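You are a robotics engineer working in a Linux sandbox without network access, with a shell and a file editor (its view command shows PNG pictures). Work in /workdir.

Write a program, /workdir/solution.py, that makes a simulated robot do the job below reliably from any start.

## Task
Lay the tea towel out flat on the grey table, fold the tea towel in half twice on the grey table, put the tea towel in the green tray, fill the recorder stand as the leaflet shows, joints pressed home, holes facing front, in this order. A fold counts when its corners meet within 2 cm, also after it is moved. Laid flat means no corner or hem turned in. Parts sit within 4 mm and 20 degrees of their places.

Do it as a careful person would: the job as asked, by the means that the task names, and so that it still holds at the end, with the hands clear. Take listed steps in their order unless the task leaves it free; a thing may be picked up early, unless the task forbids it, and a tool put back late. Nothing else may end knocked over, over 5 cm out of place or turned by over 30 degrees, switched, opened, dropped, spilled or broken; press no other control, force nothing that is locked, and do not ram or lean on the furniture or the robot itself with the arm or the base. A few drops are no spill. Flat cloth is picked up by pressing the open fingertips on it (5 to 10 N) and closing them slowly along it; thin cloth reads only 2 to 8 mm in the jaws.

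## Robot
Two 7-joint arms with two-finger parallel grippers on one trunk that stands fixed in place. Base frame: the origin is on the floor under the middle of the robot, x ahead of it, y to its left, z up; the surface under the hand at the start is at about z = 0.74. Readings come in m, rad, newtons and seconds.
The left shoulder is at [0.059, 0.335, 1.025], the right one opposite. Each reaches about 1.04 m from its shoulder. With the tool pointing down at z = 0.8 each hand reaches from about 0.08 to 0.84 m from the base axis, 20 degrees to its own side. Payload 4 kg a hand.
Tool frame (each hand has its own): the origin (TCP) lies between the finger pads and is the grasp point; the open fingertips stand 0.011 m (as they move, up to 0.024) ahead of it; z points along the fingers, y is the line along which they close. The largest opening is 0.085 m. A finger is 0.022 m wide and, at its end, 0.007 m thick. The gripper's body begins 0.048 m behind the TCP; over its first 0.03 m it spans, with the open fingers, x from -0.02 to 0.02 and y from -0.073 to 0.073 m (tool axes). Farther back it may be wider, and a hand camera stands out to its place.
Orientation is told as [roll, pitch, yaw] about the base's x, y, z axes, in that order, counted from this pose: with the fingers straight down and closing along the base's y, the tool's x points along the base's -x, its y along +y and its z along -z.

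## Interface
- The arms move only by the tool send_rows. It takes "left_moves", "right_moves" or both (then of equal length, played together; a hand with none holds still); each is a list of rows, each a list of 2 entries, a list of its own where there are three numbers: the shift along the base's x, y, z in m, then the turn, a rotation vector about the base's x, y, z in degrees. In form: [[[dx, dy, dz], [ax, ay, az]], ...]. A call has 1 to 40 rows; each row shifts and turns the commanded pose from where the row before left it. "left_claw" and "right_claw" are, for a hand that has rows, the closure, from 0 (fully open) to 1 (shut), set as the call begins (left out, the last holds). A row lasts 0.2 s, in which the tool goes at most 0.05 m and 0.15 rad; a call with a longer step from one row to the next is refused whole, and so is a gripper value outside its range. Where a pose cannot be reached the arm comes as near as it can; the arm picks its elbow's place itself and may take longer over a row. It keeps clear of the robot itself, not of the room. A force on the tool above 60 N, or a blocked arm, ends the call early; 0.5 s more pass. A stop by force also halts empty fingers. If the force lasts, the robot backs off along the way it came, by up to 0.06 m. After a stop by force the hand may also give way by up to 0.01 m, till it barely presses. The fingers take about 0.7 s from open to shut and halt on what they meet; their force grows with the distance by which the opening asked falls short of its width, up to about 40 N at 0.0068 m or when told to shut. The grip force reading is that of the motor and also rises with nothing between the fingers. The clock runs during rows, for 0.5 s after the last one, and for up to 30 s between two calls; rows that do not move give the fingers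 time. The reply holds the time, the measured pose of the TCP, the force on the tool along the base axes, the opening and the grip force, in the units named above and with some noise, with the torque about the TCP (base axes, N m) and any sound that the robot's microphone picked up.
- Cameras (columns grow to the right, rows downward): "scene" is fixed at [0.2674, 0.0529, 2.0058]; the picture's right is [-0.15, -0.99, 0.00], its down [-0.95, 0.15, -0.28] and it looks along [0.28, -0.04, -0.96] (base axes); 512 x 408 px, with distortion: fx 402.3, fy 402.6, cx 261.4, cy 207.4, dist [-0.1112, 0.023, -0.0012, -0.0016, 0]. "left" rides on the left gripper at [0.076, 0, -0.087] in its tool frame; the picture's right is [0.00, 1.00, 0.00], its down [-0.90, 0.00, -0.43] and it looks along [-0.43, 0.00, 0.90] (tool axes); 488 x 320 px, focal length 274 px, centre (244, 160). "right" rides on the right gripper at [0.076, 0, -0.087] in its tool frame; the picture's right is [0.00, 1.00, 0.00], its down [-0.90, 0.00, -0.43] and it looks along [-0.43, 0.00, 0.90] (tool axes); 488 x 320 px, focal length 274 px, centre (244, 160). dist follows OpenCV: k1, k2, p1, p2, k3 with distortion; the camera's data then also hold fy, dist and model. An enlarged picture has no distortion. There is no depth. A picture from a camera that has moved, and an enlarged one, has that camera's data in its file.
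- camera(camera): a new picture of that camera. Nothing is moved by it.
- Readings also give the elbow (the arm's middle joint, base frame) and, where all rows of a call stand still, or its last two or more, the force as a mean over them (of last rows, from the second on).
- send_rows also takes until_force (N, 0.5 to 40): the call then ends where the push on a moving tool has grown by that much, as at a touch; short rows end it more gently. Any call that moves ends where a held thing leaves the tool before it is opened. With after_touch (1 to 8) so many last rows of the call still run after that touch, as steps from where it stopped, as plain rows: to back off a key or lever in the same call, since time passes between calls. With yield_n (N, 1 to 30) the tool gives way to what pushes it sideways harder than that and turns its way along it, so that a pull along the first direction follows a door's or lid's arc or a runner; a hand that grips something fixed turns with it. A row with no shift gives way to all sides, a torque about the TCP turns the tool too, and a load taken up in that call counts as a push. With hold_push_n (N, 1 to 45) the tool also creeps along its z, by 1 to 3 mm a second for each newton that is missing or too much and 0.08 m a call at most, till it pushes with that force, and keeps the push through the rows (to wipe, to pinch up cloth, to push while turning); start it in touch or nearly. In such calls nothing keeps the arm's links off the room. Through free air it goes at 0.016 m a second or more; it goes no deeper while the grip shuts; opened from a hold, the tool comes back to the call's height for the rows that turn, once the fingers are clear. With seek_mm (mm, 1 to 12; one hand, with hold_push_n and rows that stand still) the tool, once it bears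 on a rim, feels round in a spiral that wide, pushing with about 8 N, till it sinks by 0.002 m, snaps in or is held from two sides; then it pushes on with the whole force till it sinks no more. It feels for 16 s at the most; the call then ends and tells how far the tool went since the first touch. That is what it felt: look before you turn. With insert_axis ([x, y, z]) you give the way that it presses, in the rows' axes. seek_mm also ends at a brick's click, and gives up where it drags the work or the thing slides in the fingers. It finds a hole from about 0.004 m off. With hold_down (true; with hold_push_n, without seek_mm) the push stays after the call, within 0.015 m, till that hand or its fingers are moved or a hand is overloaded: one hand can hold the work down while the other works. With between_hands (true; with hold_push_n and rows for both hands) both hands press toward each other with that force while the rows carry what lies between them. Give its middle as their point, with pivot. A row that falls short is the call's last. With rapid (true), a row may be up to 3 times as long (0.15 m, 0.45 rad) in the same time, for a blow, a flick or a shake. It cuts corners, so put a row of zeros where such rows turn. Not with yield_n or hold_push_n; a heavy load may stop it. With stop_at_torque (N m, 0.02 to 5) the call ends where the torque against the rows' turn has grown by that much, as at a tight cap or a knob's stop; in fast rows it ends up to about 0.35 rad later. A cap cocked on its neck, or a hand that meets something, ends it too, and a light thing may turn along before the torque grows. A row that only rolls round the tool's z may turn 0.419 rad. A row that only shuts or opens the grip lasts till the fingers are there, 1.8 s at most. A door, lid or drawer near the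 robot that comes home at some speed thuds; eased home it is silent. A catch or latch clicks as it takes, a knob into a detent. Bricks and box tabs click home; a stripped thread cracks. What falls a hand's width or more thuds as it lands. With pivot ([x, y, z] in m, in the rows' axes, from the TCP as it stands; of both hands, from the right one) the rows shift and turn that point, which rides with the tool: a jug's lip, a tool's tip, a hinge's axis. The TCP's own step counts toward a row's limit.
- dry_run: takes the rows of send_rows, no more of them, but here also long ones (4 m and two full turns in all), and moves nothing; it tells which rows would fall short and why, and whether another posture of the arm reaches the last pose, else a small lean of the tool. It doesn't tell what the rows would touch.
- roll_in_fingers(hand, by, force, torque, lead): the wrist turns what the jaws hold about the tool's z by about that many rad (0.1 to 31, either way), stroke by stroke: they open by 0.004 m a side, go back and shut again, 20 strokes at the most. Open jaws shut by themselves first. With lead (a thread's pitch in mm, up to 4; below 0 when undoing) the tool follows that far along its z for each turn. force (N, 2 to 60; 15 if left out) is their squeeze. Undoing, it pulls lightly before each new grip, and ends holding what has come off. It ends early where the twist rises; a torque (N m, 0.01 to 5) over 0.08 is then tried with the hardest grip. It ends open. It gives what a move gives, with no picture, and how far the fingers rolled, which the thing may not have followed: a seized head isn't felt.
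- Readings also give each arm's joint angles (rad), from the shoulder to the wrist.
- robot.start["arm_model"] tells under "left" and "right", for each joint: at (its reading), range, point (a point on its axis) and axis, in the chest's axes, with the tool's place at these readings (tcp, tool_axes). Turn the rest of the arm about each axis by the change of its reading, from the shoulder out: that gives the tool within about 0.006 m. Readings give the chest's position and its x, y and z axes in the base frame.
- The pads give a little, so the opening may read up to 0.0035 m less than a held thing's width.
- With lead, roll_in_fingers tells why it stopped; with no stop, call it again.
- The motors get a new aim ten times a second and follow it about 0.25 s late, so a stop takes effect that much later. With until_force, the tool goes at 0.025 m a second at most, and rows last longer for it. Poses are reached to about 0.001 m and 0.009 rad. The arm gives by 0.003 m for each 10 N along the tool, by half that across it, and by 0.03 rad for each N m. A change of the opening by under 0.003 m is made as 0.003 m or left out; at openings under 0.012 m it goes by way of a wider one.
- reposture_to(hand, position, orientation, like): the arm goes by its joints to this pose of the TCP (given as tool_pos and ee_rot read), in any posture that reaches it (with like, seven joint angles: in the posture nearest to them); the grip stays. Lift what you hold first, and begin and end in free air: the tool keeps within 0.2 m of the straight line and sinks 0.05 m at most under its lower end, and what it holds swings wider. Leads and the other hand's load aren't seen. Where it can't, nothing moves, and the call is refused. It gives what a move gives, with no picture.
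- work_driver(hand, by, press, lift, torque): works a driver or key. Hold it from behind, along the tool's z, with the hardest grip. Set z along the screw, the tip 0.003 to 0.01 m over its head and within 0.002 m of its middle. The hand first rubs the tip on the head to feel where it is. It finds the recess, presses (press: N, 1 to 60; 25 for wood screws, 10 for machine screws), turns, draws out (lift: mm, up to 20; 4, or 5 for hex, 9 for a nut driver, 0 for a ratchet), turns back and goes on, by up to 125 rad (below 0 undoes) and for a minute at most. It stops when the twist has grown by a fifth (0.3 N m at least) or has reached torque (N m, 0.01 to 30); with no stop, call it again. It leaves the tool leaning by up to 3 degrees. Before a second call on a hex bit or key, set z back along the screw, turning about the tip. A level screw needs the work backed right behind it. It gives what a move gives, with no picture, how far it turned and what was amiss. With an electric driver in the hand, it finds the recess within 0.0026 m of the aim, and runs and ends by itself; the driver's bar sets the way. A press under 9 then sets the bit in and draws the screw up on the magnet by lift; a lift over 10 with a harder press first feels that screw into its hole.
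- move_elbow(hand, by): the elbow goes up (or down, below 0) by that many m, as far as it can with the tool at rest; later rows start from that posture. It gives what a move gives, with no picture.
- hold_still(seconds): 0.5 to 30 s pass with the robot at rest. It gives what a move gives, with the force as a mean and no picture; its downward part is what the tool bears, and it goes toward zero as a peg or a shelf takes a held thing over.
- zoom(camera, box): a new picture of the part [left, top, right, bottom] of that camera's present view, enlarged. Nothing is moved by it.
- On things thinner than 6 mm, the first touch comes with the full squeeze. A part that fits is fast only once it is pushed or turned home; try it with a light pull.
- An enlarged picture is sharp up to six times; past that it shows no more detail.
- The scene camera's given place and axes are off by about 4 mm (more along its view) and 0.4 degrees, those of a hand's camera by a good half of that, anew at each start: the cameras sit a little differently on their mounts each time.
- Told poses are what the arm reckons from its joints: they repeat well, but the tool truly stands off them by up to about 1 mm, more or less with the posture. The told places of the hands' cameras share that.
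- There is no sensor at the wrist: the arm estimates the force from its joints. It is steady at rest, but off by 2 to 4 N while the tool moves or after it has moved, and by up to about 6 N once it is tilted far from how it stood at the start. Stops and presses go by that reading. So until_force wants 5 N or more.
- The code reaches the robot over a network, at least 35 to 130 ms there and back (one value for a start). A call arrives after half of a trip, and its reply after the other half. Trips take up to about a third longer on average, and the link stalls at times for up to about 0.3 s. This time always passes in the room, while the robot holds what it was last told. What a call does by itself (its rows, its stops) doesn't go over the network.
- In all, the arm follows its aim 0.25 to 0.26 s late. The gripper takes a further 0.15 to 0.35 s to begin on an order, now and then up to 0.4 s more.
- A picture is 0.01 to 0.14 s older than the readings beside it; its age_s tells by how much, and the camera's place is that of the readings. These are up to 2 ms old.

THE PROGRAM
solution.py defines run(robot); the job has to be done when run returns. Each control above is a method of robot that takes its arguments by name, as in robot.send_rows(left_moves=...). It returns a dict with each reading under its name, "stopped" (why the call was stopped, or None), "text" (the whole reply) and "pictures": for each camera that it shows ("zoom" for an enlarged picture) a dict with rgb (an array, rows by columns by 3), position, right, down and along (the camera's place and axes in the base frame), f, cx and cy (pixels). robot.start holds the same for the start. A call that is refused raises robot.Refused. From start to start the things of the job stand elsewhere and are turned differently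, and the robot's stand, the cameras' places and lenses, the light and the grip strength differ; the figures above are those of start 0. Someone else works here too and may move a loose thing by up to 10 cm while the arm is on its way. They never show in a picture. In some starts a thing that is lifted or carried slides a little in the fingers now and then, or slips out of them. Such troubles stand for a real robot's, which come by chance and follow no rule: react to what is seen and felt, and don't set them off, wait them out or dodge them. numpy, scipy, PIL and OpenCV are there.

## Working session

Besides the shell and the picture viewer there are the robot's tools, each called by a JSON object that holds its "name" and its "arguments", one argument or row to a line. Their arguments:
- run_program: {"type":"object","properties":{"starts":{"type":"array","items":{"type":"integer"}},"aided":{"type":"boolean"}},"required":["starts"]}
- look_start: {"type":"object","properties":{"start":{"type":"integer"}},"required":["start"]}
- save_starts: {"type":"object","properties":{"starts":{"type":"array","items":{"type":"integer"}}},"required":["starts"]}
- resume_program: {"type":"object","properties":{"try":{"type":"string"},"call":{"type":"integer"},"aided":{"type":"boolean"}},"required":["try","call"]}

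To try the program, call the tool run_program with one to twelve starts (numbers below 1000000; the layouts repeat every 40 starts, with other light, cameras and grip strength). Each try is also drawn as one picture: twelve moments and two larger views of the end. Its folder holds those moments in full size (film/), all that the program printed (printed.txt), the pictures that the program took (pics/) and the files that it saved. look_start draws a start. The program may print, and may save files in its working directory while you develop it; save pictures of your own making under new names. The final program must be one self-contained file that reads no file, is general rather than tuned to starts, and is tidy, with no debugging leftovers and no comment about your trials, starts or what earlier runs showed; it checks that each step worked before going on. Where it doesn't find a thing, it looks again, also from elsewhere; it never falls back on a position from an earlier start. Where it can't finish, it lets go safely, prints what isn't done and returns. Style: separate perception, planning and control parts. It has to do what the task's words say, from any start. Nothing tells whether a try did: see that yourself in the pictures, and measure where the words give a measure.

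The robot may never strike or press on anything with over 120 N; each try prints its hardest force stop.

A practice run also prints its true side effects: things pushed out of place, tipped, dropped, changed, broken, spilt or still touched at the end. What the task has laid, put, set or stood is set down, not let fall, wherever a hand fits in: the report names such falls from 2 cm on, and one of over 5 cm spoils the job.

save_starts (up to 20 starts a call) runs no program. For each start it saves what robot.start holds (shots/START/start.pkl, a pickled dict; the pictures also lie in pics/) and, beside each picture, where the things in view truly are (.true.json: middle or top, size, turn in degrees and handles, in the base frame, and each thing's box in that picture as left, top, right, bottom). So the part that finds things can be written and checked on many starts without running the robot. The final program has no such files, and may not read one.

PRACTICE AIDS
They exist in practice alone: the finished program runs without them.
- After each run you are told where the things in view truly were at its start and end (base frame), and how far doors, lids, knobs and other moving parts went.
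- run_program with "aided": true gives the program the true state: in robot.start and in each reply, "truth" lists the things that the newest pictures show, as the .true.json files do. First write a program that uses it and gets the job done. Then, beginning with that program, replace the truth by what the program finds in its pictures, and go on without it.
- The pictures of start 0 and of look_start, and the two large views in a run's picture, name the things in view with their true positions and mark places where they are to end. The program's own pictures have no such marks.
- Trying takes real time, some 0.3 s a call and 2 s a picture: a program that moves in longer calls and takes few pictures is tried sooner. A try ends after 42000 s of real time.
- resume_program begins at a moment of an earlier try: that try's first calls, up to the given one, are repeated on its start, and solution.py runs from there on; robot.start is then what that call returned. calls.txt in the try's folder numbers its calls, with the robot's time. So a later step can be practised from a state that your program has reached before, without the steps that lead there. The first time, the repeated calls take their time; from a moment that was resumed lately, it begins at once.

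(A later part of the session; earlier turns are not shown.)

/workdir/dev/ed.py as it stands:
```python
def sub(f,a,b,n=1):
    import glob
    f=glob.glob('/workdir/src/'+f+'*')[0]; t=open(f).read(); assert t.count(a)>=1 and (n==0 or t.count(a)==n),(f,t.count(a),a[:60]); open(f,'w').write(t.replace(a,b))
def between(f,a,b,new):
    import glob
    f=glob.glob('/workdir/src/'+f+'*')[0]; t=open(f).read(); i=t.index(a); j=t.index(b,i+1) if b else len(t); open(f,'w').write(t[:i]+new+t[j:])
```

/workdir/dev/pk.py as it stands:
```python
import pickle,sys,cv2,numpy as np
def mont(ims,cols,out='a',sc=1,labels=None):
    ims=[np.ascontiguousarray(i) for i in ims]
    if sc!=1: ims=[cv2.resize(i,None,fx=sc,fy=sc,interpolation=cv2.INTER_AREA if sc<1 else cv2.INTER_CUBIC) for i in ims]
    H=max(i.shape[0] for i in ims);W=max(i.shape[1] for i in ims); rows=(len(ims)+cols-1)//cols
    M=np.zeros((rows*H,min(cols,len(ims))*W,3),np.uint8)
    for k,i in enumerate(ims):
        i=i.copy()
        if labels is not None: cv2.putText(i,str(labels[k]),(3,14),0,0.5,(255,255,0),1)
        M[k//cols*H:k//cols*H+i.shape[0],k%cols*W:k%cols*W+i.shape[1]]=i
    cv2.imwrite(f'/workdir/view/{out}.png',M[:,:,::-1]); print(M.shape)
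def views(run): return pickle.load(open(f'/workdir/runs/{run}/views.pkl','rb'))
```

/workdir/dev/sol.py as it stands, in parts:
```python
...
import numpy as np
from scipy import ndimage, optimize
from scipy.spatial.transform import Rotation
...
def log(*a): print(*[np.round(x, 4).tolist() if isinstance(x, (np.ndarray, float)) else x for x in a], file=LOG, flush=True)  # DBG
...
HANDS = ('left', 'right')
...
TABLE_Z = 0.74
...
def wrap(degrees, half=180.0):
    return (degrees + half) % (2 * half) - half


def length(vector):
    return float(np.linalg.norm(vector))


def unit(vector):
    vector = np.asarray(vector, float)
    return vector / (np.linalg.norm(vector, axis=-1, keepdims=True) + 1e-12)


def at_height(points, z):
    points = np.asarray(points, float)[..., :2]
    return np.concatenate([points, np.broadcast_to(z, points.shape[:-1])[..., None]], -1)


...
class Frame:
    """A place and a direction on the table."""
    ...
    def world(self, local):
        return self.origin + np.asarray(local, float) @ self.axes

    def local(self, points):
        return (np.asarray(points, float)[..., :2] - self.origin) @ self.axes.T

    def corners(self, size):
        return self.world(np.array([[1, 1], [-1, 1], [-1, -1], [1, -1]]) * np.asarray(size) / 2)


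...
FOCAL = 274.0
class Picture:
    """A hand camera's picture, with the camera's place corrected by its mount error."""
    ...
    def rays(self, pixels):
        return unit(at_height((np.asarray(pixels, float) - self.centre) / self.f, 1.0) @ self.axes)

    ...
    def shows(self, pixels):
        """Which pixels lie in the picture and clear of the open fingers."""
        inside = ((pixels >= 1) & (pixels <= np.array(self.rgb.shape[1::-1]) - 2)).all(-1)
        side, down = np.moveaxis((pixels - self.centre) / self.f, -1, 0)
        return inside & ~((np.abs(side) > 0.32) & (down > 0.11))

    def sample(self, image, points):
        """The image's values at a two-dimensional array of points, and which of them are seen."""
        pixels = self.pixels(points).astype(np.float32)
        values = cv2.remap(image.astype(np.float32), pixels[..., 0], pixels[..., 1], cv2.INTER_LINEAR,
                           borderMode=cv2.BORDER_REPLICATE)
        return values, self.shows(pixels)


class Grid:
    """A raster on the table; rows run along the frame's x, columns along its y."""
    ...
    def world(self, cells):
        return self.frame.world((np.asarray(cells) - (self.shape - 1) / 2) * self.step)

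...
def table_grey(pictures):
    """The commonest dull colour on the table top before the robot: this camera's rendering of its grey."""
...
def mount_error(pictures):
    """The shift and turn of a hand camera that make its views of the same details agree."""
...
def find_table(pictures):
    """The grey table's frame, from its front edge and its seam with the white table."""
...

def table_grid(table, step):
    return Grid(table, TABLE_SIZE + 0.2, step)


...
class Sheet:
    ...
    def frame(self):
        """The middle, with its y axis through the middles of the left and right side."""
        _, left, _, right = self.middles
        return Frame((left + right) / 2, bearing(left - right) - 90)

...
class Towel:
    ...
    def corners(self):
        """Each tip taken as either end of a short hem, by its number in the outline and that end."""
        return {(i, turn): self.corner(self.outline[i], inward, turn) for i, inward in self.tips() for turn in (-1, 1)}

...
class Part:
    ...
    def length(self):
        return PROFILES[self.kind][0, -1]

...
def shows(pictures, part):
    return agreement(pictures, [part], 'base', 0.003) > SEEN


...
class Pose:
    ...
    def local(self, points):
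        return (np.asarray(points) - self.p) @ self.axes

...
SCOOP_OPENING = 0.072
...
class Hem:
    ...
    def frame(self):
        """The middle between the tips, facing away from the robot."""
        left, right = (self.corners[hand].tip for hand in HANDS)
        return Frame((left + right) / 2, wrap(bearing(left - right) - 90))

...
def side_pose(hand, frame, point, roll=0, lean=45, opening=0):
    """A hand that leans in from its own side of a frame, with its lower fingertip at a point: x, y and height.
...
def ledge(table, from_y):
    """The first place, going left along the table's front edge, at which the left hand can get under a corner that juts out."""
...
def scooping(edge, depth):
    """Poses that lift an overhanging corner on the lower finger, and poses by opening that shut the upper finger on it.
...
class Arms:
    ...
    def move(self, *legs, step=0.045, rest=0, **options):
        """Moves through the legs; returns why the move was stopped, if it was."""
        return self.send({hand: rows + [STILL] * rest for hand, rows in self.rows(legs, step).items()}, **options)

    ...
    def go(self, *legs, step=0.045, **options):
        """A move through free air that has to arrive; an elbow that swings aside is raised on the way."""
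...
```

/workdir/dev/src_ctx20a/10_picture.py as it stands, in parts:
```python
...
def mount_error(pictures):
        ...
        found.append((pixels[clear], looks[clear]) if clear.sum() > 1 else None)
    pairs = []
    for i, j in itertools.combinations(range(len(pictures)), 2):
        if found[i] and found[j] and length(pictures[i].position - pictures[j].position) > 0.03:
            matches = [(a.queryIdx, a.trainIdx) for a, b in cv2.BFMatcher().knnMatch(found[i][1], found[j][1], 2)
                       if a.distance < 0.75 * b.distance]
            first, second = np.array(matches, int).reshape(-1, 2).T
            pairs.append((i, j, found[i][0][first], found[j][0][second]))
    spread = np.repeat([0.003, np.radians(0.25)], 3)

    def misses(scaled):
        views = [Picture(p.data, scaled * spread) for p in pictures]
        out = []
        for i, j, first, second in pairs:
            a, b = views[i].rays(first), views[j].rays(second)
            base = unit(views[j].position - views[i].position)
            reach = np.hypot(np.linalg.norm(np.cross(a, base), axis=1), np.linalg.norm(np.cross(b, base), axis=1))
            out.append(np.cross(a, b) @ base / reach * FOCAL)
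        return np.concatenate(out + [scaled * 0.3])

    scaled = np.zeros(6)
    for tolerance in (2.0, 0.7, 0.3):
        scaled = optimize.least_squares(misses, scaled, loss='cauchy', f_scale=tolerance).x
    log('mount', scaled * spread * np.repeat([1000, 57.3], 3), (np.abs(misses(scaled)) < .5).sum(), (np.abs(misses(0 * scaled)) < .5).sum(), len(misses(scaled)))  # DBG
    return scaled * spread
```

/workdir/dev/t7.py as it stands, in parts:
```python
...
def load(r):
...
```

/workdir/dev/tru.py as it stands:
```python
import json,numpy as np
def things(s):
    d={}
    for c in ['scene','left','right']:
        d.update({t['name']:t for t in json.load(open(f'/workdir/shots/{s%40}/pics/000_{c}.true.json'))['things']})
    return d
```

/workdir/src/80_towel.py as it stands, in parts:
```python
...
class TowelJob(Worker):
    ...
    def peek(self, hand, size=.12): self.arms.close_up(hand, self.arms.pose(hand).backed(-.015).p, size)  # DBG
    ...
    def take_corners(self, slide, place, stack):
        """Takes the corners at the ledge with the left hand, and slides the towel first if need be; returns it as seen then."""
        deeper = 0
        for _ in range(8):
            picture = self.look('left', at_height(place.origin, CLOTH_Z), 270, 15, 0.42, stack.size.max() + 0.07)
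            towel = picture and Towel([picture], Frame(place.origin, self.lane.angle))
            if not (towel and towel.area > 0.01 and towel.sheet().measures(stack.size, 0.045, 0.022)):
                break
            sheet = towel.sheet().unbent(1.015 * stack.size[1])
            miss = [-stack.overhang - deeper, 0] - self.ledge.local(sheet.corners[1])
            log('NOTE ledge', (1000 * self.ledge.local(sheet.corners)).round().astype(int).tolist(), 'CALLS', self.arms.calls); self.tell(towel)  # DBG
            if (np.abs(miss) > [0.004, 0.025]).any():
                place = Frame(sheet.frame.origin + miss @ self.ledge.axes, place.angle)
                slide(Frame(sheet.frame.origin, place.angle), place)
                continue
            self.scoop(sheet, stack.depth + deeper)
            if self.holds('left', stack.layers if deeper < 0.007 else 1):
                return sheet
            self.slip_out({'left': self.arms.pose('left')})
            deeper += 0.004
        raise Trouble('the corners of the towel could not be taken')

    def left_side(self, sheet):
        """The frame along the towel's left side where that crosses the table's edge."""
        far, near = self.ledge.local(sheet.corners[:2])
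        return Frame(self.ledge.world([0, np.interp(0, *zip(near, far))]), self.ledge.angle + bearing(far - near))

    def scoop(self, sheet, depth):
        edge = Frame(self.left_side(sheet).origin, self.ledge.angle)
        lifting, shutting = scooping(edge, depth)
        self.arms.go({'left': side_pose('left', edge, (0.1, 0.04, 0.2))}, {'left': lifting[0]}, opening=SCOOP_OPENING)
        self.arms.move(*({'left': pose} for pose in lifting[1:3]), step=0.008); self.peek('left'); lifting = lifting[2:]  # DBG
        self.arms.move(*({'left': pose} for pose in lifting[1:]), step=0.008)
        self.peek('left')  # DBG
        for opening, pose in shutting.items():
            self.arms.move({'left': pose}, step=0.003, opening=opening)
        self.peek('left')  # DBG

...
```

```bash
cd /workdir/dev && cat ../src/70_arms.py ../src/55_scene.py ../src/99_run.py; cat > t41.py <<'E'
from lay import *
from pk import *
V=views('108_start206')
print([(v['call'],v.get('hand') or v.get('camera')) for v in V[:14]], V[0].keys())
mont([v['rgb'] for v in V[:8:2]]+[v['rgb'] for v in V if v['call'] in (184,)],3)
E
python t41.py
```

```text
# ============================================================================
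# Control
# ============================================================================

STILL = [[0, 0, 0], [0, 0, 0]]


class Arms:
    """Moves the hands through poses and takes their pictures."""

    def __init__(self, robot):
        self.robot, self.now = robot, robot.start
        self.mount = {hand: np.zeros(6) for hand in HANDS}
        self.grey = {hand: None for hand in HANDS}
        self.samples = {hand: [] for hand in HANDS}
        self.chains = {hand: Chain(robot.start['arm_model'][hand], robot.start['chest position']) for hand in HANDS}
        self.walls = room_blocks(Frame(np.array([1.0, 0.12]), 0))
        self.heard = ''
        self.calls = 0  # DBG

    def call(self, control, **arguments):
        try:
            return control(**arguments)
        except self.robot.Refused as refusal:
            raise Trouble(f'the robot refused: {refusal}') from refusal

    def pose(self, hand):
        axes = Rotation.from_euler('xyz', self.now[hand + '_ee_rot']).as_matrix() @ DOWN_AXES
        pose = Pose.of(self.now[hand + '_tool_pos'], axes)
        roll = np.degrees(self.now[hand + '_joint angles'][6])
        return Pose.of(pose.p, axes, middle_yaw(hand, pose) - SIDE[hand] * roll)

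    def gap(self, hand):
        return self.now[hand + '_finger_gap']

    def force(self, hand):
        return np.array(self.now[hand + '_ft_force'])

    def rows(self, legs, step):
        """Rows that take the hands together through legs, each a dict of poses by hand."""
        at = {hand: self.pose(hand) for hand in legs[0]}
        rows = {hand: [] for hand in at}
        for leg in legs:
            count = int(max(max(length(leg[h].p - at[h].p) / step, at[h].turn_to(leg[h]) / 8) for h in at)) + 1
            for hand in at:
                way = [at[hand].toward(leg[hand], t) for t in np.linspace(0, 1, count + 1)]
                rows[hand] += [[(b.p - a.p).tolist(), Rotation.from_matrix(b.axes @ a.axes.T).as_rotvec(degrees=True).tolist()]
                               for a, b in zip(way, way[1:])]
            at = leg
        return rows

    def send(self, rows, opening=None, **options):
        for first in range(0, len(next(iter(rows.values()))), 40):
            moves = {hand + '_moves': own[first:first + 40] for hand, own in rows.items()}
            claws = {hand + '_claw': float(np.clip(1 - opening / WIDEST, 0, 1)) for hand in rows if opening is not None}
            self.now = self.call(self.robot.send_rows, **moves, **claws, **options)
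            self.heard += str(self.now.get('heard') or '')
            self.calls += 1; self.truth = {**getattr(self, 'truth', {}), **{t['name']: t for t in self.now.get('truth') or []}}  # DBG
            log(f"   #{self.calls} t{self.now['time_s']:.0f}", *[f"{h[0]}{self.pose(h)} F{self.now[h + '_ft_force']} g{self.gap(h)} e{np.round(self.now[h + '_elbow'], 2).tolist()}" for h in rows], *options.values(), self.now.get('heard', ''), (self.now['stopped'] or '').split(':')[-1][:50], *[l for l in self.now['text'].splitlines() if 'leant' in l or 'first touch' in l])  # DBG
            if getattr(self, 'watch', 0): log('      C', *[(np.array(t['own_corners']) * 1000 - [0, 0, 740]).round().astype(int).tolist() + [t['top_z']] for t in self.now.get('truth') or [] if t['name'] == 'tea towel'])  # DBG
            if self.now['stopped']:
                break
        return self.now['stopped']

    def move(self, *legs, step=0.045, rest=0, **options):
        """Moves through the legs; returns why the move was stopped, if it was."""
        return self.send({hand: rows + [STILL] * rest for hand, rows in self.rows(legs, step).items()}, **options)

    def arrived(self, leg, within=0.006):
        return all(length(self.pose(hand).p - pose.p) < within and self.pose(hand).turn_to(pose) < 600 * within
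                   for hand, pose in leg.items())

    def go(self, *legs, step=0.045, **options):
        """A move through free air that has to arrive; an elbow that swings aside is raised on the way."""
        rows, least = self.rows(legs, step), 0
        while any(rows.values()):
            safe = {hand: self.chains[hand].safe_rows(self.now[hand + '_joint angles'], own, self.walls)
                    for hand, own in rows.items()}
            hand = min(safe, key=safe.get)
            count = max(safe[hand], least)
            if count and self.send({hand: own[:count] for hand, own in rows.items()}, **options):
                raise Trouble(self.now['stopped'])
            rows = {hand: own[count:] for hand, own in rows.items()}
            if rows[hand]:
                least = 1 if self.raise_elbow(hand) else 5
        if not self.arrived(legs[-1]):
            if not self.arrived(legs[-1], 0.03) or self.move(legs[-1], step=step) or not self.arrived(legs[-1]):
                log('SHORT', legs[-1], [l for l in self.now['text'].splitlines() if 'short' in l])  # DBG
                raise Trouble('a hand did not get where it was sent')

    def raise_elbow(self, hand):
        """Returns whether the elbow went up."""
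        pose = dict(position=self.now[hand + '_tool_pos'], orientation=self.now[hand + '_ee_rot'])
        with contextlib.suppress(Trouble):
            for angles in self.chains[hand].raising(self.now[hand + '_joint angles']):
                self.calls += 1; t0 = self.now['time_s']; q0 = self.now[hand + '_joint angles']  # DBG
                self.now = self.call(self.robot.reposture_to, hand=hand, like=angles.tolist(), **pose)
                log('   elbow', hand, q0[2], angles[2], np.abs(angles - self.now[hand + '_joint angles']).max(), 'dev', length(self.chains[hand].joints((angles + q0) / 2)[0][7] - self.chains[hand].joints(angles)[0][7]), self.now['time_s'] - t0, *[l for l in self.now['text'].splitlines() if 'leant' in l])  # DBG
                if self.now['stopped']:
                    break
        return abs(self.now[hand + '_joint angles'][2]) < 0.5

    def stay(self, hands, rows=1, **options):
        return self.send({hand: [STILL] * rows for hand in hands}, **options)

    def tune(self, hand, pictures):
        """Learns from these pictures and earlier ones how a camera sits and how it shows grey."""
        self.samples[hand] = self.samples[hand][:5] + pictures
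        self.mount[hand] = mount_error(self.samples[hand])
        self.grey[hand] = table_grey(self.samples[hand][:5])

    def tuned(self, hand, data):
        return Picture(data, self.mount[hand], self.grey[hand])

    def picture(self, hand):
        reply = self.call(self.robot.camera, camera=hand)
        self.keep(hand, reply)  # DBG
        return self.tuned(hand, reply['pictures'][hand])

    def close_up(self, hand, target, size):
        """An enlarged picture that shows at least `size` about the target."""
        seen = (self.pose(hand).local(target) - CAMERA_IN_TOOL) @ turned([0, -1, 0], CAMERA_TILT)
        half = PICTURE_SIZE / 2 * np.clip(FOCAL * size / seen[2] / PICTURE_SIZE[1], 1 / 6, 1)
        middle = np.clip(PICTURE_SIZE / 2 + FOCAL * np.array([seen[1], -seen[0]]) / seen[2], half, PICTURE_SIZE - half)
        reply = self.call(self.robot.zoom, camera=hand, box=[round(value) for value in (*(middle - half), *(middle + half))])
        self.keep(hand, reply)  # DBG
        return self.tuned(hand, reply['pictures']['zoom'])

    def keep(self, hand, reply):  # DBG
        self.calls += 1; self.truth = {**getattr(self, 'truth', {}), **{t['name']: t for t in reply.get('truth') or []}}  # DBG
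        KEEP.append(dict(next(iter(reply['pictures'].values())), hand=hand, call=self.calls, truth=self.truth, mount=self.mount.get(hand), grey=self.grey.get(hand), poses={h: (self.pose(h).p, self.pose(h).yaw, self.pose(h).lean, self.gap(h)) for h in HANDS}))  # DBG


SEAT_Z = {'rod': STAND_TOP_Z, 'foot': STAND_TOP_Z, 'middle': STAND_TOP_Z + 0.046, 'head': STAND_TOP_Z + 0.202}
LEAFLET_ORDER = [('rod', 'orange')] + [(kind, colour) for kind in ('foot', 'middle', 'head') for colour in COLOURS]


@dataclass(eq=False)
class Scene:
    """What is known of the things on the table."""
    table: Frame
    tray: Frame
    leaflet: Frame
    stand: Frame
    board: Frame
    loose: dict = field(default_factory=dict)
    fitted: list = field(default_factory=list)

    def seat(self, kind, colour):
        """The part as it sits in the stand."""
        return Part(kind, colour, at_height(self.stand.world([SEAT_X[colour], 0]), SEAT_Z[kind]),
                    front=None if kind == 'rod' else at_height(-heading(self.stand.angle), 0.0))

    def support(self, place):
        """The height of the table, or of the board or stand that lies on it there."""
        for frame, size, top in ((self.board, BOARD_SIZE, BOARD_TOP_Z), (self.stand, STAND_SIZE, STAND_TOP_Z)):
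            if box_distance(*frame.local(place), size) < 0.008:
                return top
        return TABLE_Z

    def parts(self, but=None):
        known = {**self.loose, **{key: self.seat(*key) for key in self.fitted}}
        return [part for key, part in known.items() if key != but]

    def search(self, pictures, key, grid):
        """Looks for a loose part in the pictures, away from the things that could be taken for it."""
        places = grid.points.reshape(-1, 2)
        allowed = (box_distance(*self.leaflet.local(places).T, LEAFLET_SIZE) > -0.02) \
            & (box_distance(*self.table.local(places).T, TABLE_SIZE) < 0)
        for other in self.parts(key) + stand_discs(self.stand):
            if other.colour == key[1]:
                allowed &= other.distance(at_height(places, other.middle[2])) > 0.008
        return find_part(pictures, *key, grid, allowed.reshape(grid.shape), self.support)

    def obstacles(self, but=None):
        """All that a hand has to keep clear of, save the table top and the thing named."""
        things = room_blocks(self.table) + self.parts(but) + [
            Tent(self.leaflet, LEAFLET_SIZE, TABLE_Z + LEAFLET_HEIGHT), Block(self.stand, STAND_SIZE, STAND_TOP_Z),
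            Block(self.board, BOARD_SIZE, BOARD_TOP_Z if self.loose or self.fitted else BOARD_TOP_Z + 0.21)]
        things += [Part('peg', 'black', at_height(self.stand.world([x, 0]), STAND_TOP_Z + 0.006)) for x in SEAT_X.values()]
        things += [Part('peg', 'wood', at_height(self.board.world([x, y]), BOARD_TOP_Z))
                   for x in np.arange(-2, 3) * 0.064 for y in (-0.034, 0.034)]
        return things + ([Block(self.tray, TRAY_SIZE, TRAY_RIM_Z)] if but != 'tray' else [])



def park(arms, scene):
    """Takes the empty hands up and away from the work."""
    worker = Worker(arms, scene)
    for hand in HANDS:
        with contextlib.suppress(Trouble):
            worker.travel(hand, REST[hand])


def run(robot):
    arms, undone = Arms(robot), []
    try:
        scene = survey(arms)
        pickle.dump((arms.mount, arms.grey, [(f.origin, f.angle) for f in (scene.table, scene.tray, scene.leaflet, scene.stand, scene.board)]), open('state.pkl', 'wb')); arms.watch = 1  # DBG
        for job in (TowelJob, RecorderJob):
            undone += job(arms, scene).run()
            park(arms, scene)
            log('NOTE', undone, 'CALLS', arms.calls); arms.watch = 0  # DBG
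    except Trouble as trouble:
        undone.append(f'the job was not begun ({trouble})')
    except Exception: import traceback; log(traceback.format_exc())  # DBG
    finally: pickle.dump(KEEP, open('views.pkl', 'wb'))  # DBG
    for line in undone:
        print('Not done:', line)
[(8, 'left'), (9, 'right'), (17, 'left'), (18, 'right'), (20, 'left'), (21, 'right'), (23, 'left'), (24, 'right'), (28, 'left'), (36, 'left'), (38, 'left'), (40, 'left'), (49, 'left'), (51, 'left')] dict_keys(['position', 'right', 'down', 'along', 'f', 'cx', 'cy', 'age_s', 'rgb', 'hand', 'call', 'truth', 'mount', 'grey', 'poses'])
(640, 1464, 3)
```

View /workdir/view/a.png

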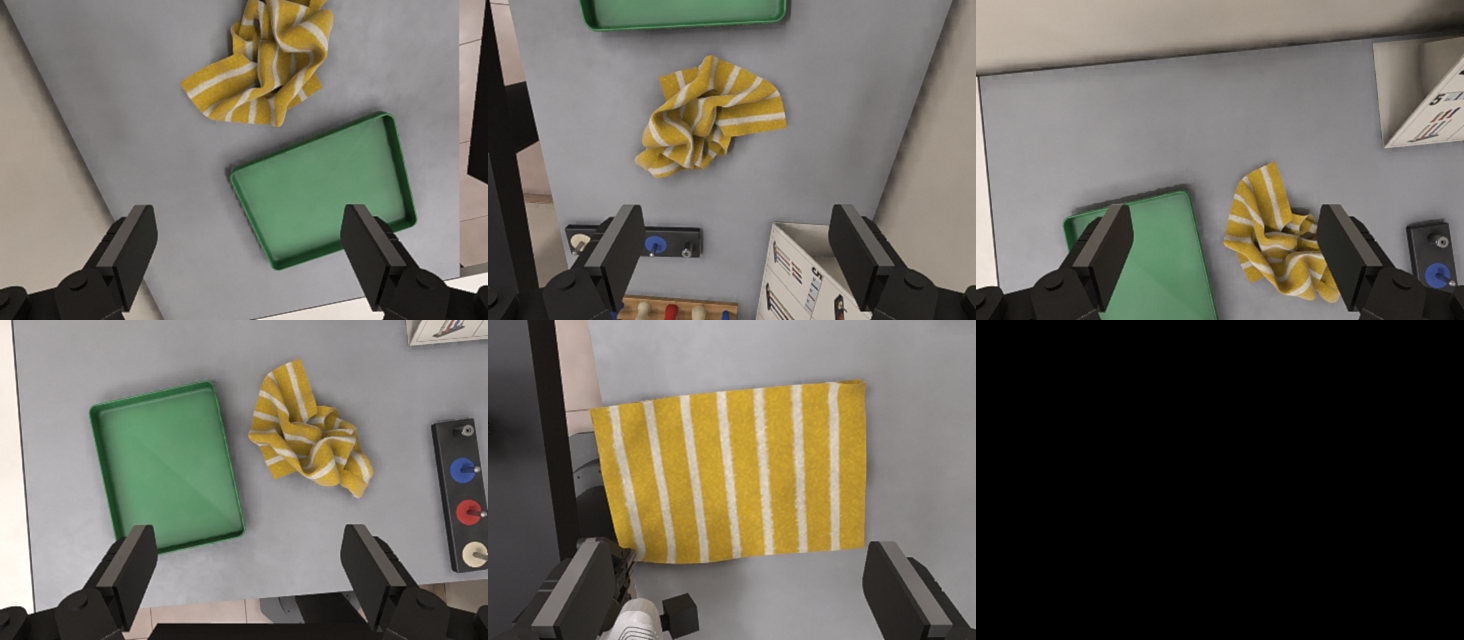

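```bash
cd /workdir/dev && cat > t42.py <<'E'
from lay import *
from pk import *
import json
def startpic(run,hand):
    d=json.load(open(f'/workdir/runs/{run}/pics/000_{hand}.json')); d['rgb']=cv2.imread(f'/workdir/runs/{run}/pics/000_{hand}.png')[:,:,::-1].copy(); return d
def matches(pictures):
    sift, found = cv2.SIFT_create(1500, contrastThreshold=0.02), []
    for picture in pictures:
        large = cv2.resize(cv2.cvtColor(picture.rgb, cv2.COLOR_RGB2GRAY), None, fx=2, fy=2, interpolation=cv2.INTER_CUBIC)
        marks, looks = sift.detectAndCompute(large, None)
        pixels = (np.array([mark.pt for mark in marks]).reshape(-1, 2) - 0.75) / 2
        clear = picture.shows(pixels)
        found.append((pixels[clear], looks[clear]) if clear.sum() > 1 else None)
    pairs = []
    for i, j in itertools.combinations(range(len(pictures)), 2):
        if found[i] and found[j] and length(pictures[i].position - pictures[j].position) > 0.03:
            m = [(a.queryIdx, a.trainIdx) for a, b in cv2.BFMatcher().knnMatch(found[i][1], found[j][1], 2) if a.distance < 0.75 * b.distance]
            first, second = np.array(m, int).reshape(-1, 2).T
            pairs.append((i, j, found[i][0][first], found[j][0][second]))
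    return pairs
if __name__=='__main__':
    out={}; seen=set()
    for f in sorted(glob.glob('/workdir/runs/*/state.pkl'))[::-1]:
        r=f.split('/')[3]
        if int(r[:3])<95 or r[4:] in seen or not os.path.exists(f'/workdir/runs/{r}/views.pkl'): continue
        V=views(r)
        if V[0]['grey'] is not None: continue
        seen.add(r[4:])
        for hand in HANDS:
            D=[{k:v[k] for k in ('position','right','down','along','f','cx','cy','rgb')} for v in V[:8] if v['hand']==hand]+[startpic(r,hand)]
            last=[v['mount'] for v in V if v['hand']==hand][-1]
            out[r,hand]=(D,matches([Picture(d) for d in D]),last)
    pickle.dump(out,open('mounts.pkl','wb')); print(len(out))
E
time python t42.py
```

```text
122
real	1m28.580s
user	1m40.248s
sys	0m12.738s
```

```bash
cd /workdir/dev && cat > t43.py <<'E'
from lay import *
M=pickle.load(open('mounts.pkl','rb'))
def fit(D,pairs,w,sp=(.0025,.22),robust_prior=False,tols=(2,.7,.3),full=False):
    spread=np.repeat([sp[0],np.radians(sp[1])],3)
    def raw(scaled):
        views=[Picture(d,scaled*spread) for d in D]; out=[]
        for i,j,first,second in pairs:
            a,b=views[i].rays(first),views[j].rays(second); base=unit(views[j].position-views[i].position)
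            out.append(np.cross(a,b)@base/np.hypot(np.linalg.norm(np.cross(a,base),axis=1),np.linalg.norm(np.cross(b,base),axis=1))*FOCAL)
        return out
    s=np.zeros(6)
    for t in tols:
        if robust_prior: s=optimize.least_squares(lambda s:np.concatenate(raw(s)+[s*w]),s,loss='cauchy',f_scale=t).x
        else:
            def f(s):
                r=np.concatenate(raw(s))/t; return np.r_[np.sign(r)*np.sqrt(np.log1p(r*r)),s*w]
            s=optimize.least_squares(f,s).x
    return (s*spread,raw(s)) if full else s*spread
U=np.repeat([1000,57.3],3)
if __name__=='__main__':
  D,P,_=M['108_start206','left']
  for args in [(.3,(.003,.25),True),(1,),(1.5,),(2,),(3,)]:
    m,r=fit(D,P,*args,full=True); print(args,(m*U).round(2),[(i,j,int((abs(x)<.5).sum()),len(x)) for (i,j,*_),x in zip(P,r)])
  for args in [(.3,(.003,.25),True),(1,),(2,),(3,)]:
    R={k:fit(D,P,*args) for k,(D,P,_) in M.items()}
    A=np.array([R[k]*U for k in R if k[1]=='left']); B=np.array([(R[k]-M[k][2])*U for k in R if k[1]=='right' and length(M[k][2])>0]); 
    print(args,'left sd',A.std(0).round(2),'max',abs(A).max(0).round(2),'\n   right vs refined sd',B.std(0).round(2),'max',abs(B).max(0).round(2))
  print('refined sd',(np.array([M[k][2] for k in M if k[1]=='right'])*U).std(0).round(2))
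E
time python t43.py
```

```text
(0.3, (0.003, 0.25), True) [-14.18  -1.56  -3.06  -0.05  -1.34  -0.36] [(0, 1, 31, 87), (0, 2, 37, 71), (0, 3, 32, 60), (0, 4, 22, 62), (1, 2, 48, 94), (1, 3, 43, 130), (1, 4, 11, 38), (2, 3, 34, 53), (2, 4, 9, 26), (3, 4, 36, 59)]
(1,) [-2.92 -1.31 -4.2  -0.04  0.03 -0.31] [(0, 1, 51, 87), (0, 2, 52, 71), (0, 3, 37, 60), (0, 4, 39, 62), (1, 2, 60, 94), (1, 3, 78, 130), (1, 4, 17, 38), (2, 3, 34, 53), (2, 4, 13, 26), (3, 4, 42, 59)]
(1.5,) [-2.84 -1.25 -4.14 -0.05  0.04 -0.3 ] [(0, 1, 51, 87), (0, 2, 52, 71), (0, 3, 37, 60), (0, 4, 39, 62), (1, 2, 60, 94), (1, 3, 78, 130), (1, 4, 17, 38), (2, 3, 34, 53), (2, 4, 13, 26), (3, 4, 42, 59)]
(2,) [-2.77 -1.21 -4.06 -0.05  0.05 -0.29] [(0, 1, 51, 87), (0, 2, 50, 71), (0, 3, 37, 60), (0, 4, 39, 62), (1, 2, 60, 94), (1, 3, 78, 130), (1, 4, 17, 38), (2, 3, 34, 53), (2, 4, 13, 26), (3, 4, 42, 59)]
(3,) [-2.67 -1.18 -3.79 -0.06  0.06 -0.27] [(0, 1, 51, 87), (0, 2, 48, 71), (0, 3, 38, 60), (0, 4, 39, 62), (1, 2, 60, 94), (1, 3, 78, 130), (1, 4, 17, 38), (2, 3, 32, 53), (2, 4, 13, 26), (3, 4, 42, 59)]
(0.3, (0.003, 0.25), True) left sd [2.9  2.24 3.61 0.25 0.3  0.18] max [14.18 11.36 12.73  1.18  1.34  0.45] 
   right vs refined sd [1.46 1.15 0.58 0.13 0.18 0.06] max [6.88 6.   1.99 0.62 0.85 0.18]
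(1,) left sd [1.75 1.32 2.69 0.15 0.16 0.17] max [4.98 4.39 6.99 0.41 0.46 0.42] 
   right vs refined sd [0.94 0.79 0.51 0.09 0.11 0.05] max [3.08 1.97 1.4  0.23 0.36 0.14]
(2,) left sd [1.49 1.29 1.99 0.13 0.13 0.15] max [4.33 4.23 4.78 0.36 0.43 0.37] 
   right vs refined sd [0.72 0.67 0.53 0.07 0.09 0.05] max [2.13 2.36 1.77 0.23 0.26 0.15]
(3,) left sd [1.3  1.27 1.51 0.12 0.12 0.12] max [3.92 4.08 3.79 0.3  0.35 0.28] 
   right vs refined sd [0.71 0.78 0.77 0.08 0.09 0.06] max [1.75 2.92 2.78 0.29 0.23 0.17]
refined sd [1.66 1.63 2.84 0.16 0.17 0.16]
real	2m5.632s
user	2m1.446s
sys	0m0.504s
```

```bash
cd /workdir/dev && cat ed.py build.py b.sh && python - <<'E'
from ed import *
between('10',"    spread = np.repeat([0.003, np.radians(0.25)], 3)","    return scaled * spread",'''    spread = np.r_[0.0018, 0.0018, 0.0028, np.radians([0.17] * 3)]

    def misses(scaled, tolerance):
        """How far the rays to each detail pass each other, with false matches damped, and how unusual the error is."""
        views = [Picture(p.data, scaled * spread) for p in pictures]
        out = []
        for i, j, first, second in pairs:
            a, b = views[i].rays(first), views[j].rays(second)
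            base = unit(views[j].position - views[i].position)
            reach = np.hypot(np.linalg.norm(np.cross(a, base), axis=1), np.linalg.norm(np.cross(b, base), axis=1))
            miss = np.cross(a, b) @ base / reach * FOCAL / tolerance
            out.append(np.sign(miss) * np.sqrt(np.log1p(miss ** 2)))
        return np.concatenate(out + [scaled])

    scaled = np.zeros(6)
    for tolerance in (2.0, 0.7, 0.3):
        scaled = optimize.least_squares(misses, scaled, args=(tolerance,)).x
    log('mount', scaled * spread * np.repeat([1000, 57.3], 3), (np.abs(misses(scaled, 1)) < .5).sum(), len(misses(scaled, 1)))  # DBG
''')
E
tail -32 ../src/10_picture.py
```

```text
def sub(f,a,b,n=1):
    import glob
    f=glob.glob('/workdir/src/'+f+'*')[0]; t=open(f).read(); assert t.count(a)>=1 and (n==0 or t.count(a)==n),(f,t.count(a),a[:60]); open(f,'w').write(t.replace(a,b))
def between(f,a,b,new):
    import glob
    f=glob.glob('/workdir/src/'+f+'*')[0]; t=open(f).read(); i=t.index(a); j=t.index(b,i+1) if b else len(t); open(f,'w').write(t[:i]+new+t[j:])
import glob,sys
t=''.join(open(f).read() for f in sorted(glob.glob('/workdir/src/*.py')))
open('/workdir/dev/sol.py','w').write(t)
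if 'final' in sys.argv: t=''.join(l for l in t.splitlines(True) if not l.rstrip().endswith('# DBG'))
if 'final' in sys.argv or 'dev' in sys.argv:
    if 'dev' in sys.argv and len(sys.argv)>2: t+=open(sys.argv[2]).read()
    open('/workdir/solution.py','w').write(t.rstrip()+'\n')
#!/bin/bash
cd /workdir; cat dev/xr.py dev/$1.py > /tmp/x.py; python dev/build.py dev /tmp/x.py; python -m py_compile solution.py
        marks, looks = sift.detectAndCompute(large, None)
        pixels = (np.array([mark.pt for mark in marks]).reshape(-1, 2) - 0.75) / 2
        clear = picture.shows(pixels)
        found.append((pixels[clear], looks[clear]) if clear.sum() > 1 else None)
    pairs = []
    for i, j in itertools.combinations(range(len(pictures)), 2):
        if found[i] and found[j] and length(pictures[i].position - pictures[j].position) > 0.03:
            matches = [(a.queryIdx, a.trainIdx) for a, b in cv2.BFMatcher().knnMatch(found[i][1], found[j][1], 2)
                       if a.distance < 0.75 * b.distance]
            first, second = np.array(matches, int).reshape(-1, 2).T
            pairs.append((i, j, found[i][0][first], found[j][0][second]))
    spread = np.r_[0.0018, 0.0018, 0.0028, np.radians([0.17] * 3)]

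    def misses(scaled, tolerance):
        """How far the rays to each detail pass each other, with false matches damped, and how unusual the error is."""
        views = [Picture(p.data, scaled * spread) for p in pictures]
        out = []
        for i, j, first, second in pairs:
            a, b = views[i].rays(first), views[j].rays(second)
            base = unit(views[j].position - views[i].position)
            reach = np.hypot(np.linalg.norm(np.cross(a, base), axis=1), np.linalg.norm(np.cross(b, base), axis=1))
            miss = np.cross(a, b) @ base / reach * FOCAL / tolerance
            out.append(np.sign(miss) * np.sqrt(np.log1p(miss ** 2)))
        return np.concatenate(out + [scaled])

    scaled = np.zeros(6)
    for tolerance in (2.0, 0.7, 0.3):
        scaled = optimize.least_squares(misses, scaled, args=(tolerance,)).x
    log('mount', scaled * spread * np.repeat([1000, 57.3], 3), (np.abs(misses(scaled, 1)) < .5).sum(), len(misses(scaled, 1)))  # DBG
    return scaled * spread
```

```bash
cd /workdir/dev && python - <<'E'
from ed import *
sub('20','''def table_grid(table, step):''','''def edge_shift(picture, edge):
    """How far the table's front edge, just left of a frame that should lie on it, is from that frame."""
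    grid = Grid(Frame(edge.world([0, 0.06]), edge.angle), (0.04, 0.06), 0.0005)
    colours, seen = picture.sample(picture.tones, at_height(grid.points, TABLE_Z))
    if seen.all(0).mean() < 0.3:
        return 0.0
    across = np.median(colours[:, seen.all(0)], axis=1) * [3, 3, 1]
    steps = np.linalg.norm(ndimage.gaussian_filter1d(across, 2, 0, 1), axis=1)
    places = signal.find_peaks(steps, 0.012)[0]
    return float(edge.local(grid.world([places[-1], 0]))[0]) if len(places) else 0.0


def table_grid(table, step):''')
sub('00','from scipy import ndimage, optimize','from scipy import ndimage, optimize, signal')
E
python build.py; cat > t44.py <<'E'
from lay import *
from pk import *
from multiprocessing import Pool
M=pickle.load(open('mounts.pkl','rb'))
def one(r):
    cv2.setNumThreads(1)
    s=int(r.split('start')[1]); T=things(s%40).get('grey table')
    if not T: return None
    true=Frame(np.array(T['top'][:2]),wrap(T['yaw']+90,90)); P=[]; mo={}; gr={}
    for h in HANDS:
        D=M[r,h][0]; mo[h]=mount_error([Picture(d) for d in D]); gr[h]=table_grey([Picture(d) for d in D]); P+=[Picture(d,mo[h],gr[h]) for d in D[:4]]
    t=find_table(P); L=[]
    for v in views(r):
        p,yaw,lean,g=v['poses']['left']
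        if v['hand']=='left' and v['grey'] is not None and abs(yaw-270)<25 and g>.08 and v['f']>280 and p[2]<1.12: L.append({k:v[k] for k in ('position','right','down','along','f','cx','cy','rgb','call','truth')})
    return r,(true.origin,true.angle),(t.origin,t.angle),mo,gr,L
if __name__=='__main__':
    with Pool(2) as p: R=[x for x in p.map(one,sorted({k[0] for k in M})) if x]
    pickle.dump(R,open('edges.pkl','wb'))
E
time python t44.py; cat > t45.py <<'E'
from lay import *
E0=[];E1=[]
for r,true,t,mo,gr,L in pickle.load(open('edges.pkl','rb')):
    true,t=Frame(*true),Frame(*t); out=[]
    for v in L:
        if 'tea towel' not in v['truth']: continue
        y=t.local(np.array(v['truth']['tea towel']['own_corners'])); y=y[y[:,0]<-.3,1]
        if not len(y): continue
        edge=Frame(t.world([-.32,y.max()]),t.angle); d=edge_shift(Picture(v,mo['left'],gr['left']),edge)
        out.append(1000*(true.local(edge.world([d,0]))[0]+.32) if d else np.nan)
    e=1000*(true.local(t.world([-.32,.25]))[0]+.32); E0.append(e); E1+=out
    print(r.split('start')[1],'%+.0f>'%e+','.join('%.0f'%o for o in out),end=' | ')
print('\n',np.mean(E0),np.std(E0),np.nanmean(E1),np.nanstd(E1))
E
python t45.py
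```

```text
120 +0> | 122 +0>0,-0,0 | 123 +3>1,1,nan | 125 -1>-0,-0 | 128 +1>1,nan | 133 +1> | 137 -1> | 140 +2>nan,nan,nan,nan,nan,nan | 150 -2>-2,-1,nan | 152 +0>2,1 | 154 -3>-0,-1,-1 | 157 +1>1,-0 | 41 -5>-3,-3,-3,-3 | 44 +3>2,2 | 47 +3>1,1,1,1,1 | 50 -2>1,1 | 54 -5>-1,-1,-2 | 55 +0>-1,-1,-1,nan,nan,nan,nan | 58 -2>1,0,1 | 59 -4>-4,-4,nan | 61 +2>1,2,1 | 63 -2>0,0,nan | 64 +2>2,2,2 | 86 +2>2,1 | 89 +1>0,0,nan | 92 +1>-2,-2,-2,-2,-2,-2,-2 | 105 -3>-2,-2,-2 | 106 +3>3,nan | 108 +2>1,2,1 | 109 +5>2,2 | 111 +2>1,1,1 | 113 -1>-1,-1 | 115 -0>1,1,1 | 116 +1>0,-0 | 118 +2>0,0,0 | 119 -3>-0,-0 | 160 +0>0,0,0 | 162 +0>-0,-0,-1,-0,nan,nan,nan,nan,nan,nan,nan,nan,nan,nan,nan | 173 +7>4,4,nan | 174 +1>-1,-0,0,-0 | 177 -1>-0,0,nan,nan | 179 -4> | 182 +1>1,0 | 189 +3>2,2 | 190 -2>-1,-1,-1,-1 | 196 +1>-1,-2 | 197 +1>1,1,0 | 199 -1>-1,-1 | 201 -1>-2,-0 | 203 +3>1,nan,nan | 204 -1>1,1 | 205 +1>1,1,0 | 206 +5>0,0,-0,-0,-0,-0,0 | 207 +3>2,2,nan | 208 +4>1,1,nan | 209 +1>0,0 | 210 +6>2,2,1 | 211 +2>0,0 | 212 +1>-1,-2 | 
 0.5721006740416287 2.4882597059515663 0.11984670707903981 1.4182254666048577
real	3m27.630s
user	6m26.648s
sys	0m19.115s
```

```bash
cd /workdir/dev && cat > t46.py <<'E'
from lay import *
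from pk import *
ims=[];labs=[]
for r,true,t,mo,gr,L in pickle.load(open('edges.pkl','rb')):
    true,t=Frame(*true),Frame(*t); n=0
    for v in L:
        if 'tea towel' not in v['truth']: continue
        y=t.local(np.array(v['truth']['tea towel']['own_corners'])); y=y[y[:,0]<-.3,1]
        if not len(y): continue
        edge=Frame(t.world([-.32,y.max()]),t.angle); P=Picture(v,mo['left'],gr['left']); d=edge_shift(P,edge)
        if not d and not n:
            n=1; im=v['rgb'].copy(); cv2.polylines(im,[P.pixels(at_height(Frame(edge.world([0,.06]),edge.angle).corners((.04,.06)),TABLE_Z)).astype(np.int32)],True,(255,0,0),2)
            ims.append(cv2.resize(im,(305,200),interpolation=cv2.INTER_AREA)); labs.append(r[9:]+'#%d'%v['call'])
mont(ims,5,labels=labs)
E
python t46.py
```

```text
(600, 1525, 3)
```

View /workdir/view/a.png

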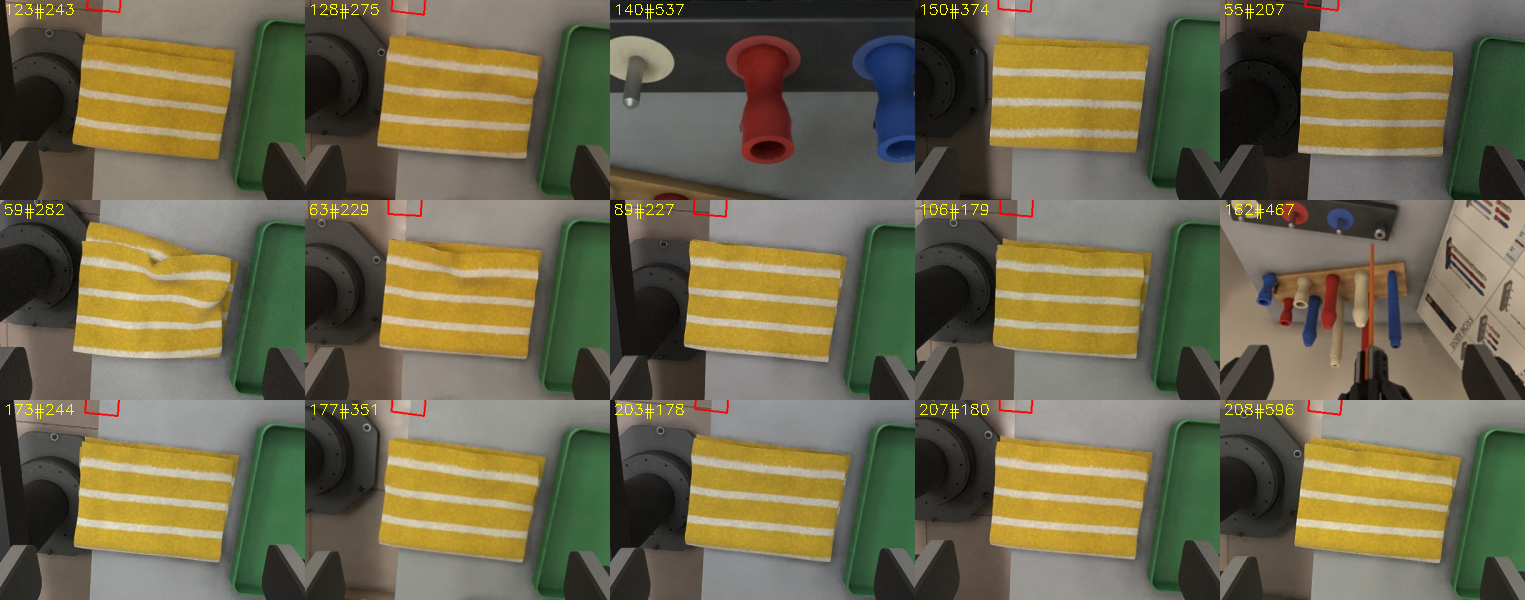

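```bash
cd /workdir/dev && python - <<'E'
from ed import *
sub('20',"Grid(Frame(edge.world([0, 0.06]), edge.angle), (0.04, 0.06), 0.0005)","Grid(Frame(edge.world([0, 0.045]), edge.angle), (0.04, 0.05), 0.0005)")
sub('20',"if seen.all(0).mean() < 0.3:","if seen.all(0).mean() < 0.2:")
sub('80',"""            miss = [-stack.overhang - deeper, 0]""","""            self.ledge = Frame(self.ledge.world([edge_shift(picture, self.left_side(sheet)), 0]), self.ledge.angle)
            log('NOTE edge', self.scene.table.local(self.ledge.origin)[0] + .32)  # DBG
            miss = [-stack.overhang - deeper, 0]""")
sub('80',"self.scoop(sheet, stack.depth + deeper)","self.scoop(Frame(self.left_side(sheet).world([-deeper / 3, 0]), self.ledge.angle), stack.depth + deeper)")
between('80',"    def scoop(self, sheet, depth):","        self.peek('left')  # DBG\n        for opening","""    def scoop(self, edge, depth):
        (above, below, *lifting), shutting = scooping(edge, depth)
        self.arms.go({'left': side_pose('left', edge, (0.1, 0.04, 0.2))}, {'left': above}, opening=SCOOP_OPENING)
        if self.arms.move({'left': below}, step=0.008, until_force=15):
            return
        self.arms.move(*({'left': pose} for pose in lifting), step=0.008)
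""")
E
python build.py; python t45.py | tail -c 900; grep -n "def take_corners" -A48 ../src/80_towel.py | grep -v DBG
```

```text
154 -3>-0,-1,-1 | 157 +1>1,-0 | 41 -5>-3,-3,-3,-2 | 44 +3>2,2 | 47 +3>1,1,1,1,1 | 50 -2>1,1 | 54 -5>-1,-1,-2 | 55 +0>-1,-1,-1,-1,-1,-1,-1 | 58 -2>1,0,1 | 59 -4>-4,-4,nan | 61 +2>1,2,1 | 63 -2>0,0,0 | 64 +2>2,2,2 | 86 +2>2,1 | 89 +1>0,0,0 | 92 +1>-2,-2,-2,-2,-2,-2,-2 | 105 -3>-2,-2,-2 | 106 +3>3,3 | 108 +2>1,2,1 | 109 +5>2,2 | 111 +2>1,1,1 | 113 -1>-1,-1 | 115 -0>1,1,1 | 116 +1>0,-0 | 118 +2>0,0,0 | 119 -3>-0,-0 | 160 +0>0,0,0 | 162 +0>-0,-0,-1,-0,nan,nan,nan,nan,nan,nan,nan,nan,nan,nan,nan | 173 +7>4,4,4 | 174 +1>-1,-0,-0,-0 | 177 -1>0,0,1,1 | 179 -4> | 182 +1>1,0 | 189 +3>2,2 | 190 -2>-1,-2,-1,-1 | 196 +1>-1,-2 | 197 +1>1,1,0 | 199 -1>-1,-1 | 201 -1>-2,-1 | 203 +3>1,2,1 | 204 -1>1,1 | 205 +1>1,1,0 | 206 +5>0,0,-0,0,-0,-0,0 | 207 +3>2,2,2 | 208 +4>1,1,0 | 209 +1>0,0 | 210 +6>2,2,1 | 211 +2>1,1 | 212 +1>-1,-2 | 
 0.5721006740416287 2.4882597059515663 0.19305395195240896 1.429078475516341
397:    def take_corners(self, slide, place, stack):
398-        """Takes the corners at the ledge with the left hand, and slides the towel first if need be; returns it as seen then."""
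399-        deeper = 0
400-        for _ in range(8):
401-            picture = self.look('left', at_height(place.origin, CLOTH_Z), 270, 15, 0.42, stack.size.max() + 0.07)
402-            towel = picture and Towel([picture], Frame(place.origin, self.lane.angle))
403-            if not (towel and towel.area > 0.01 and towel.sheet().measures(stack.size, 0.045, 0.022)):
404-                break
405-            sheet = towel.sheet().unbent(1.015 * stack.size[1])
406-            self.ledge = Frame(self.ledge.world([edge_shift(picture, self.left_side(sheet)), 0]), self.ledge.angle)
408-            miss = [-stack.overhang - deeper, 0] - self.ledge.local(sheet.corners[1])
410-            if (np.abs(miss) > [0.004, 0.025]).any():
411-                place = Frame(sheet.frame.origin + miss @ self.ledge.axes, place.angle)
412-                slide(Frame(sheet.frame.origin, place.angle), place)
413-                continue
414-            self.scoop(Frame(self.left_side(sheet).world([-deeper / 3, 0]), self.ledge.angle), stack.depth + deeper)
415-            if self.holds('left', stack.layers if deeper < 0.007 else 1):
416-                return sheet
417-            self.slip_out({'left': self.arms.pose('left')})
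418-            deeper += 0.004
419-        raise Trouble('the corners of the towel could not be taken')
420-
421-    def left_side(self, sheet):
422-        """The frame along the towel's left side where that crosses the table's edge."""
423-        far, near = self.ledge.local(sheet.corners[:2])
424-        return Frame(self.ledge.world([0, np.interp(0, *zip(near, far))]), self.ledge.angle + bearing(far - near))
425-
426-    def scoop(self, edge, depth):
427-        (above, below, *lifting), shutting = scooping(edge, depth)
428-        self.arms.go({'left': side_pose('left', edge, (0.1, 0.04, 0.2))}, {'left': above}, opening=SCOOP_OPENING)
429-        if self.arms.move({'left': below}, step=0.008, until_force=15):
430-            return
431-        self.arms.move(*({'left': pose} for pose in lifting), step=0.008)
433-        for opening, pose in shutting.items():
434-            self.arms.move({'left': pose}, step=0.003, opening=opening)
436-
437-    def slip_out(self, poses):
438-        """Opens hands that lean in from their sides and draws their lower fingers out from under the cloth."""
439-        parted = {hand: pose.shifted(0.006 * np.sign(pose.axes[2, 1]) * pose.axes[:, 1]) for hand, pose in poses.items()}
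440-        self.arms.move(parted, opening=0.016, rest=2)
441-        self.arms.move({hand: pose.shifted(at_height(0.025 * SIDE[hand] * self.ledge.axes[1], 0.008))
442-                        for hand, pose in parted.items()}, step=0.006)
443-        self.lift_off(poses, 0.08)
444-        self.arms.move({hand: Pose(self.arms.pose(hand).p, 180 + 90 * SIDE[hand]) for hand in poses})
445-
```

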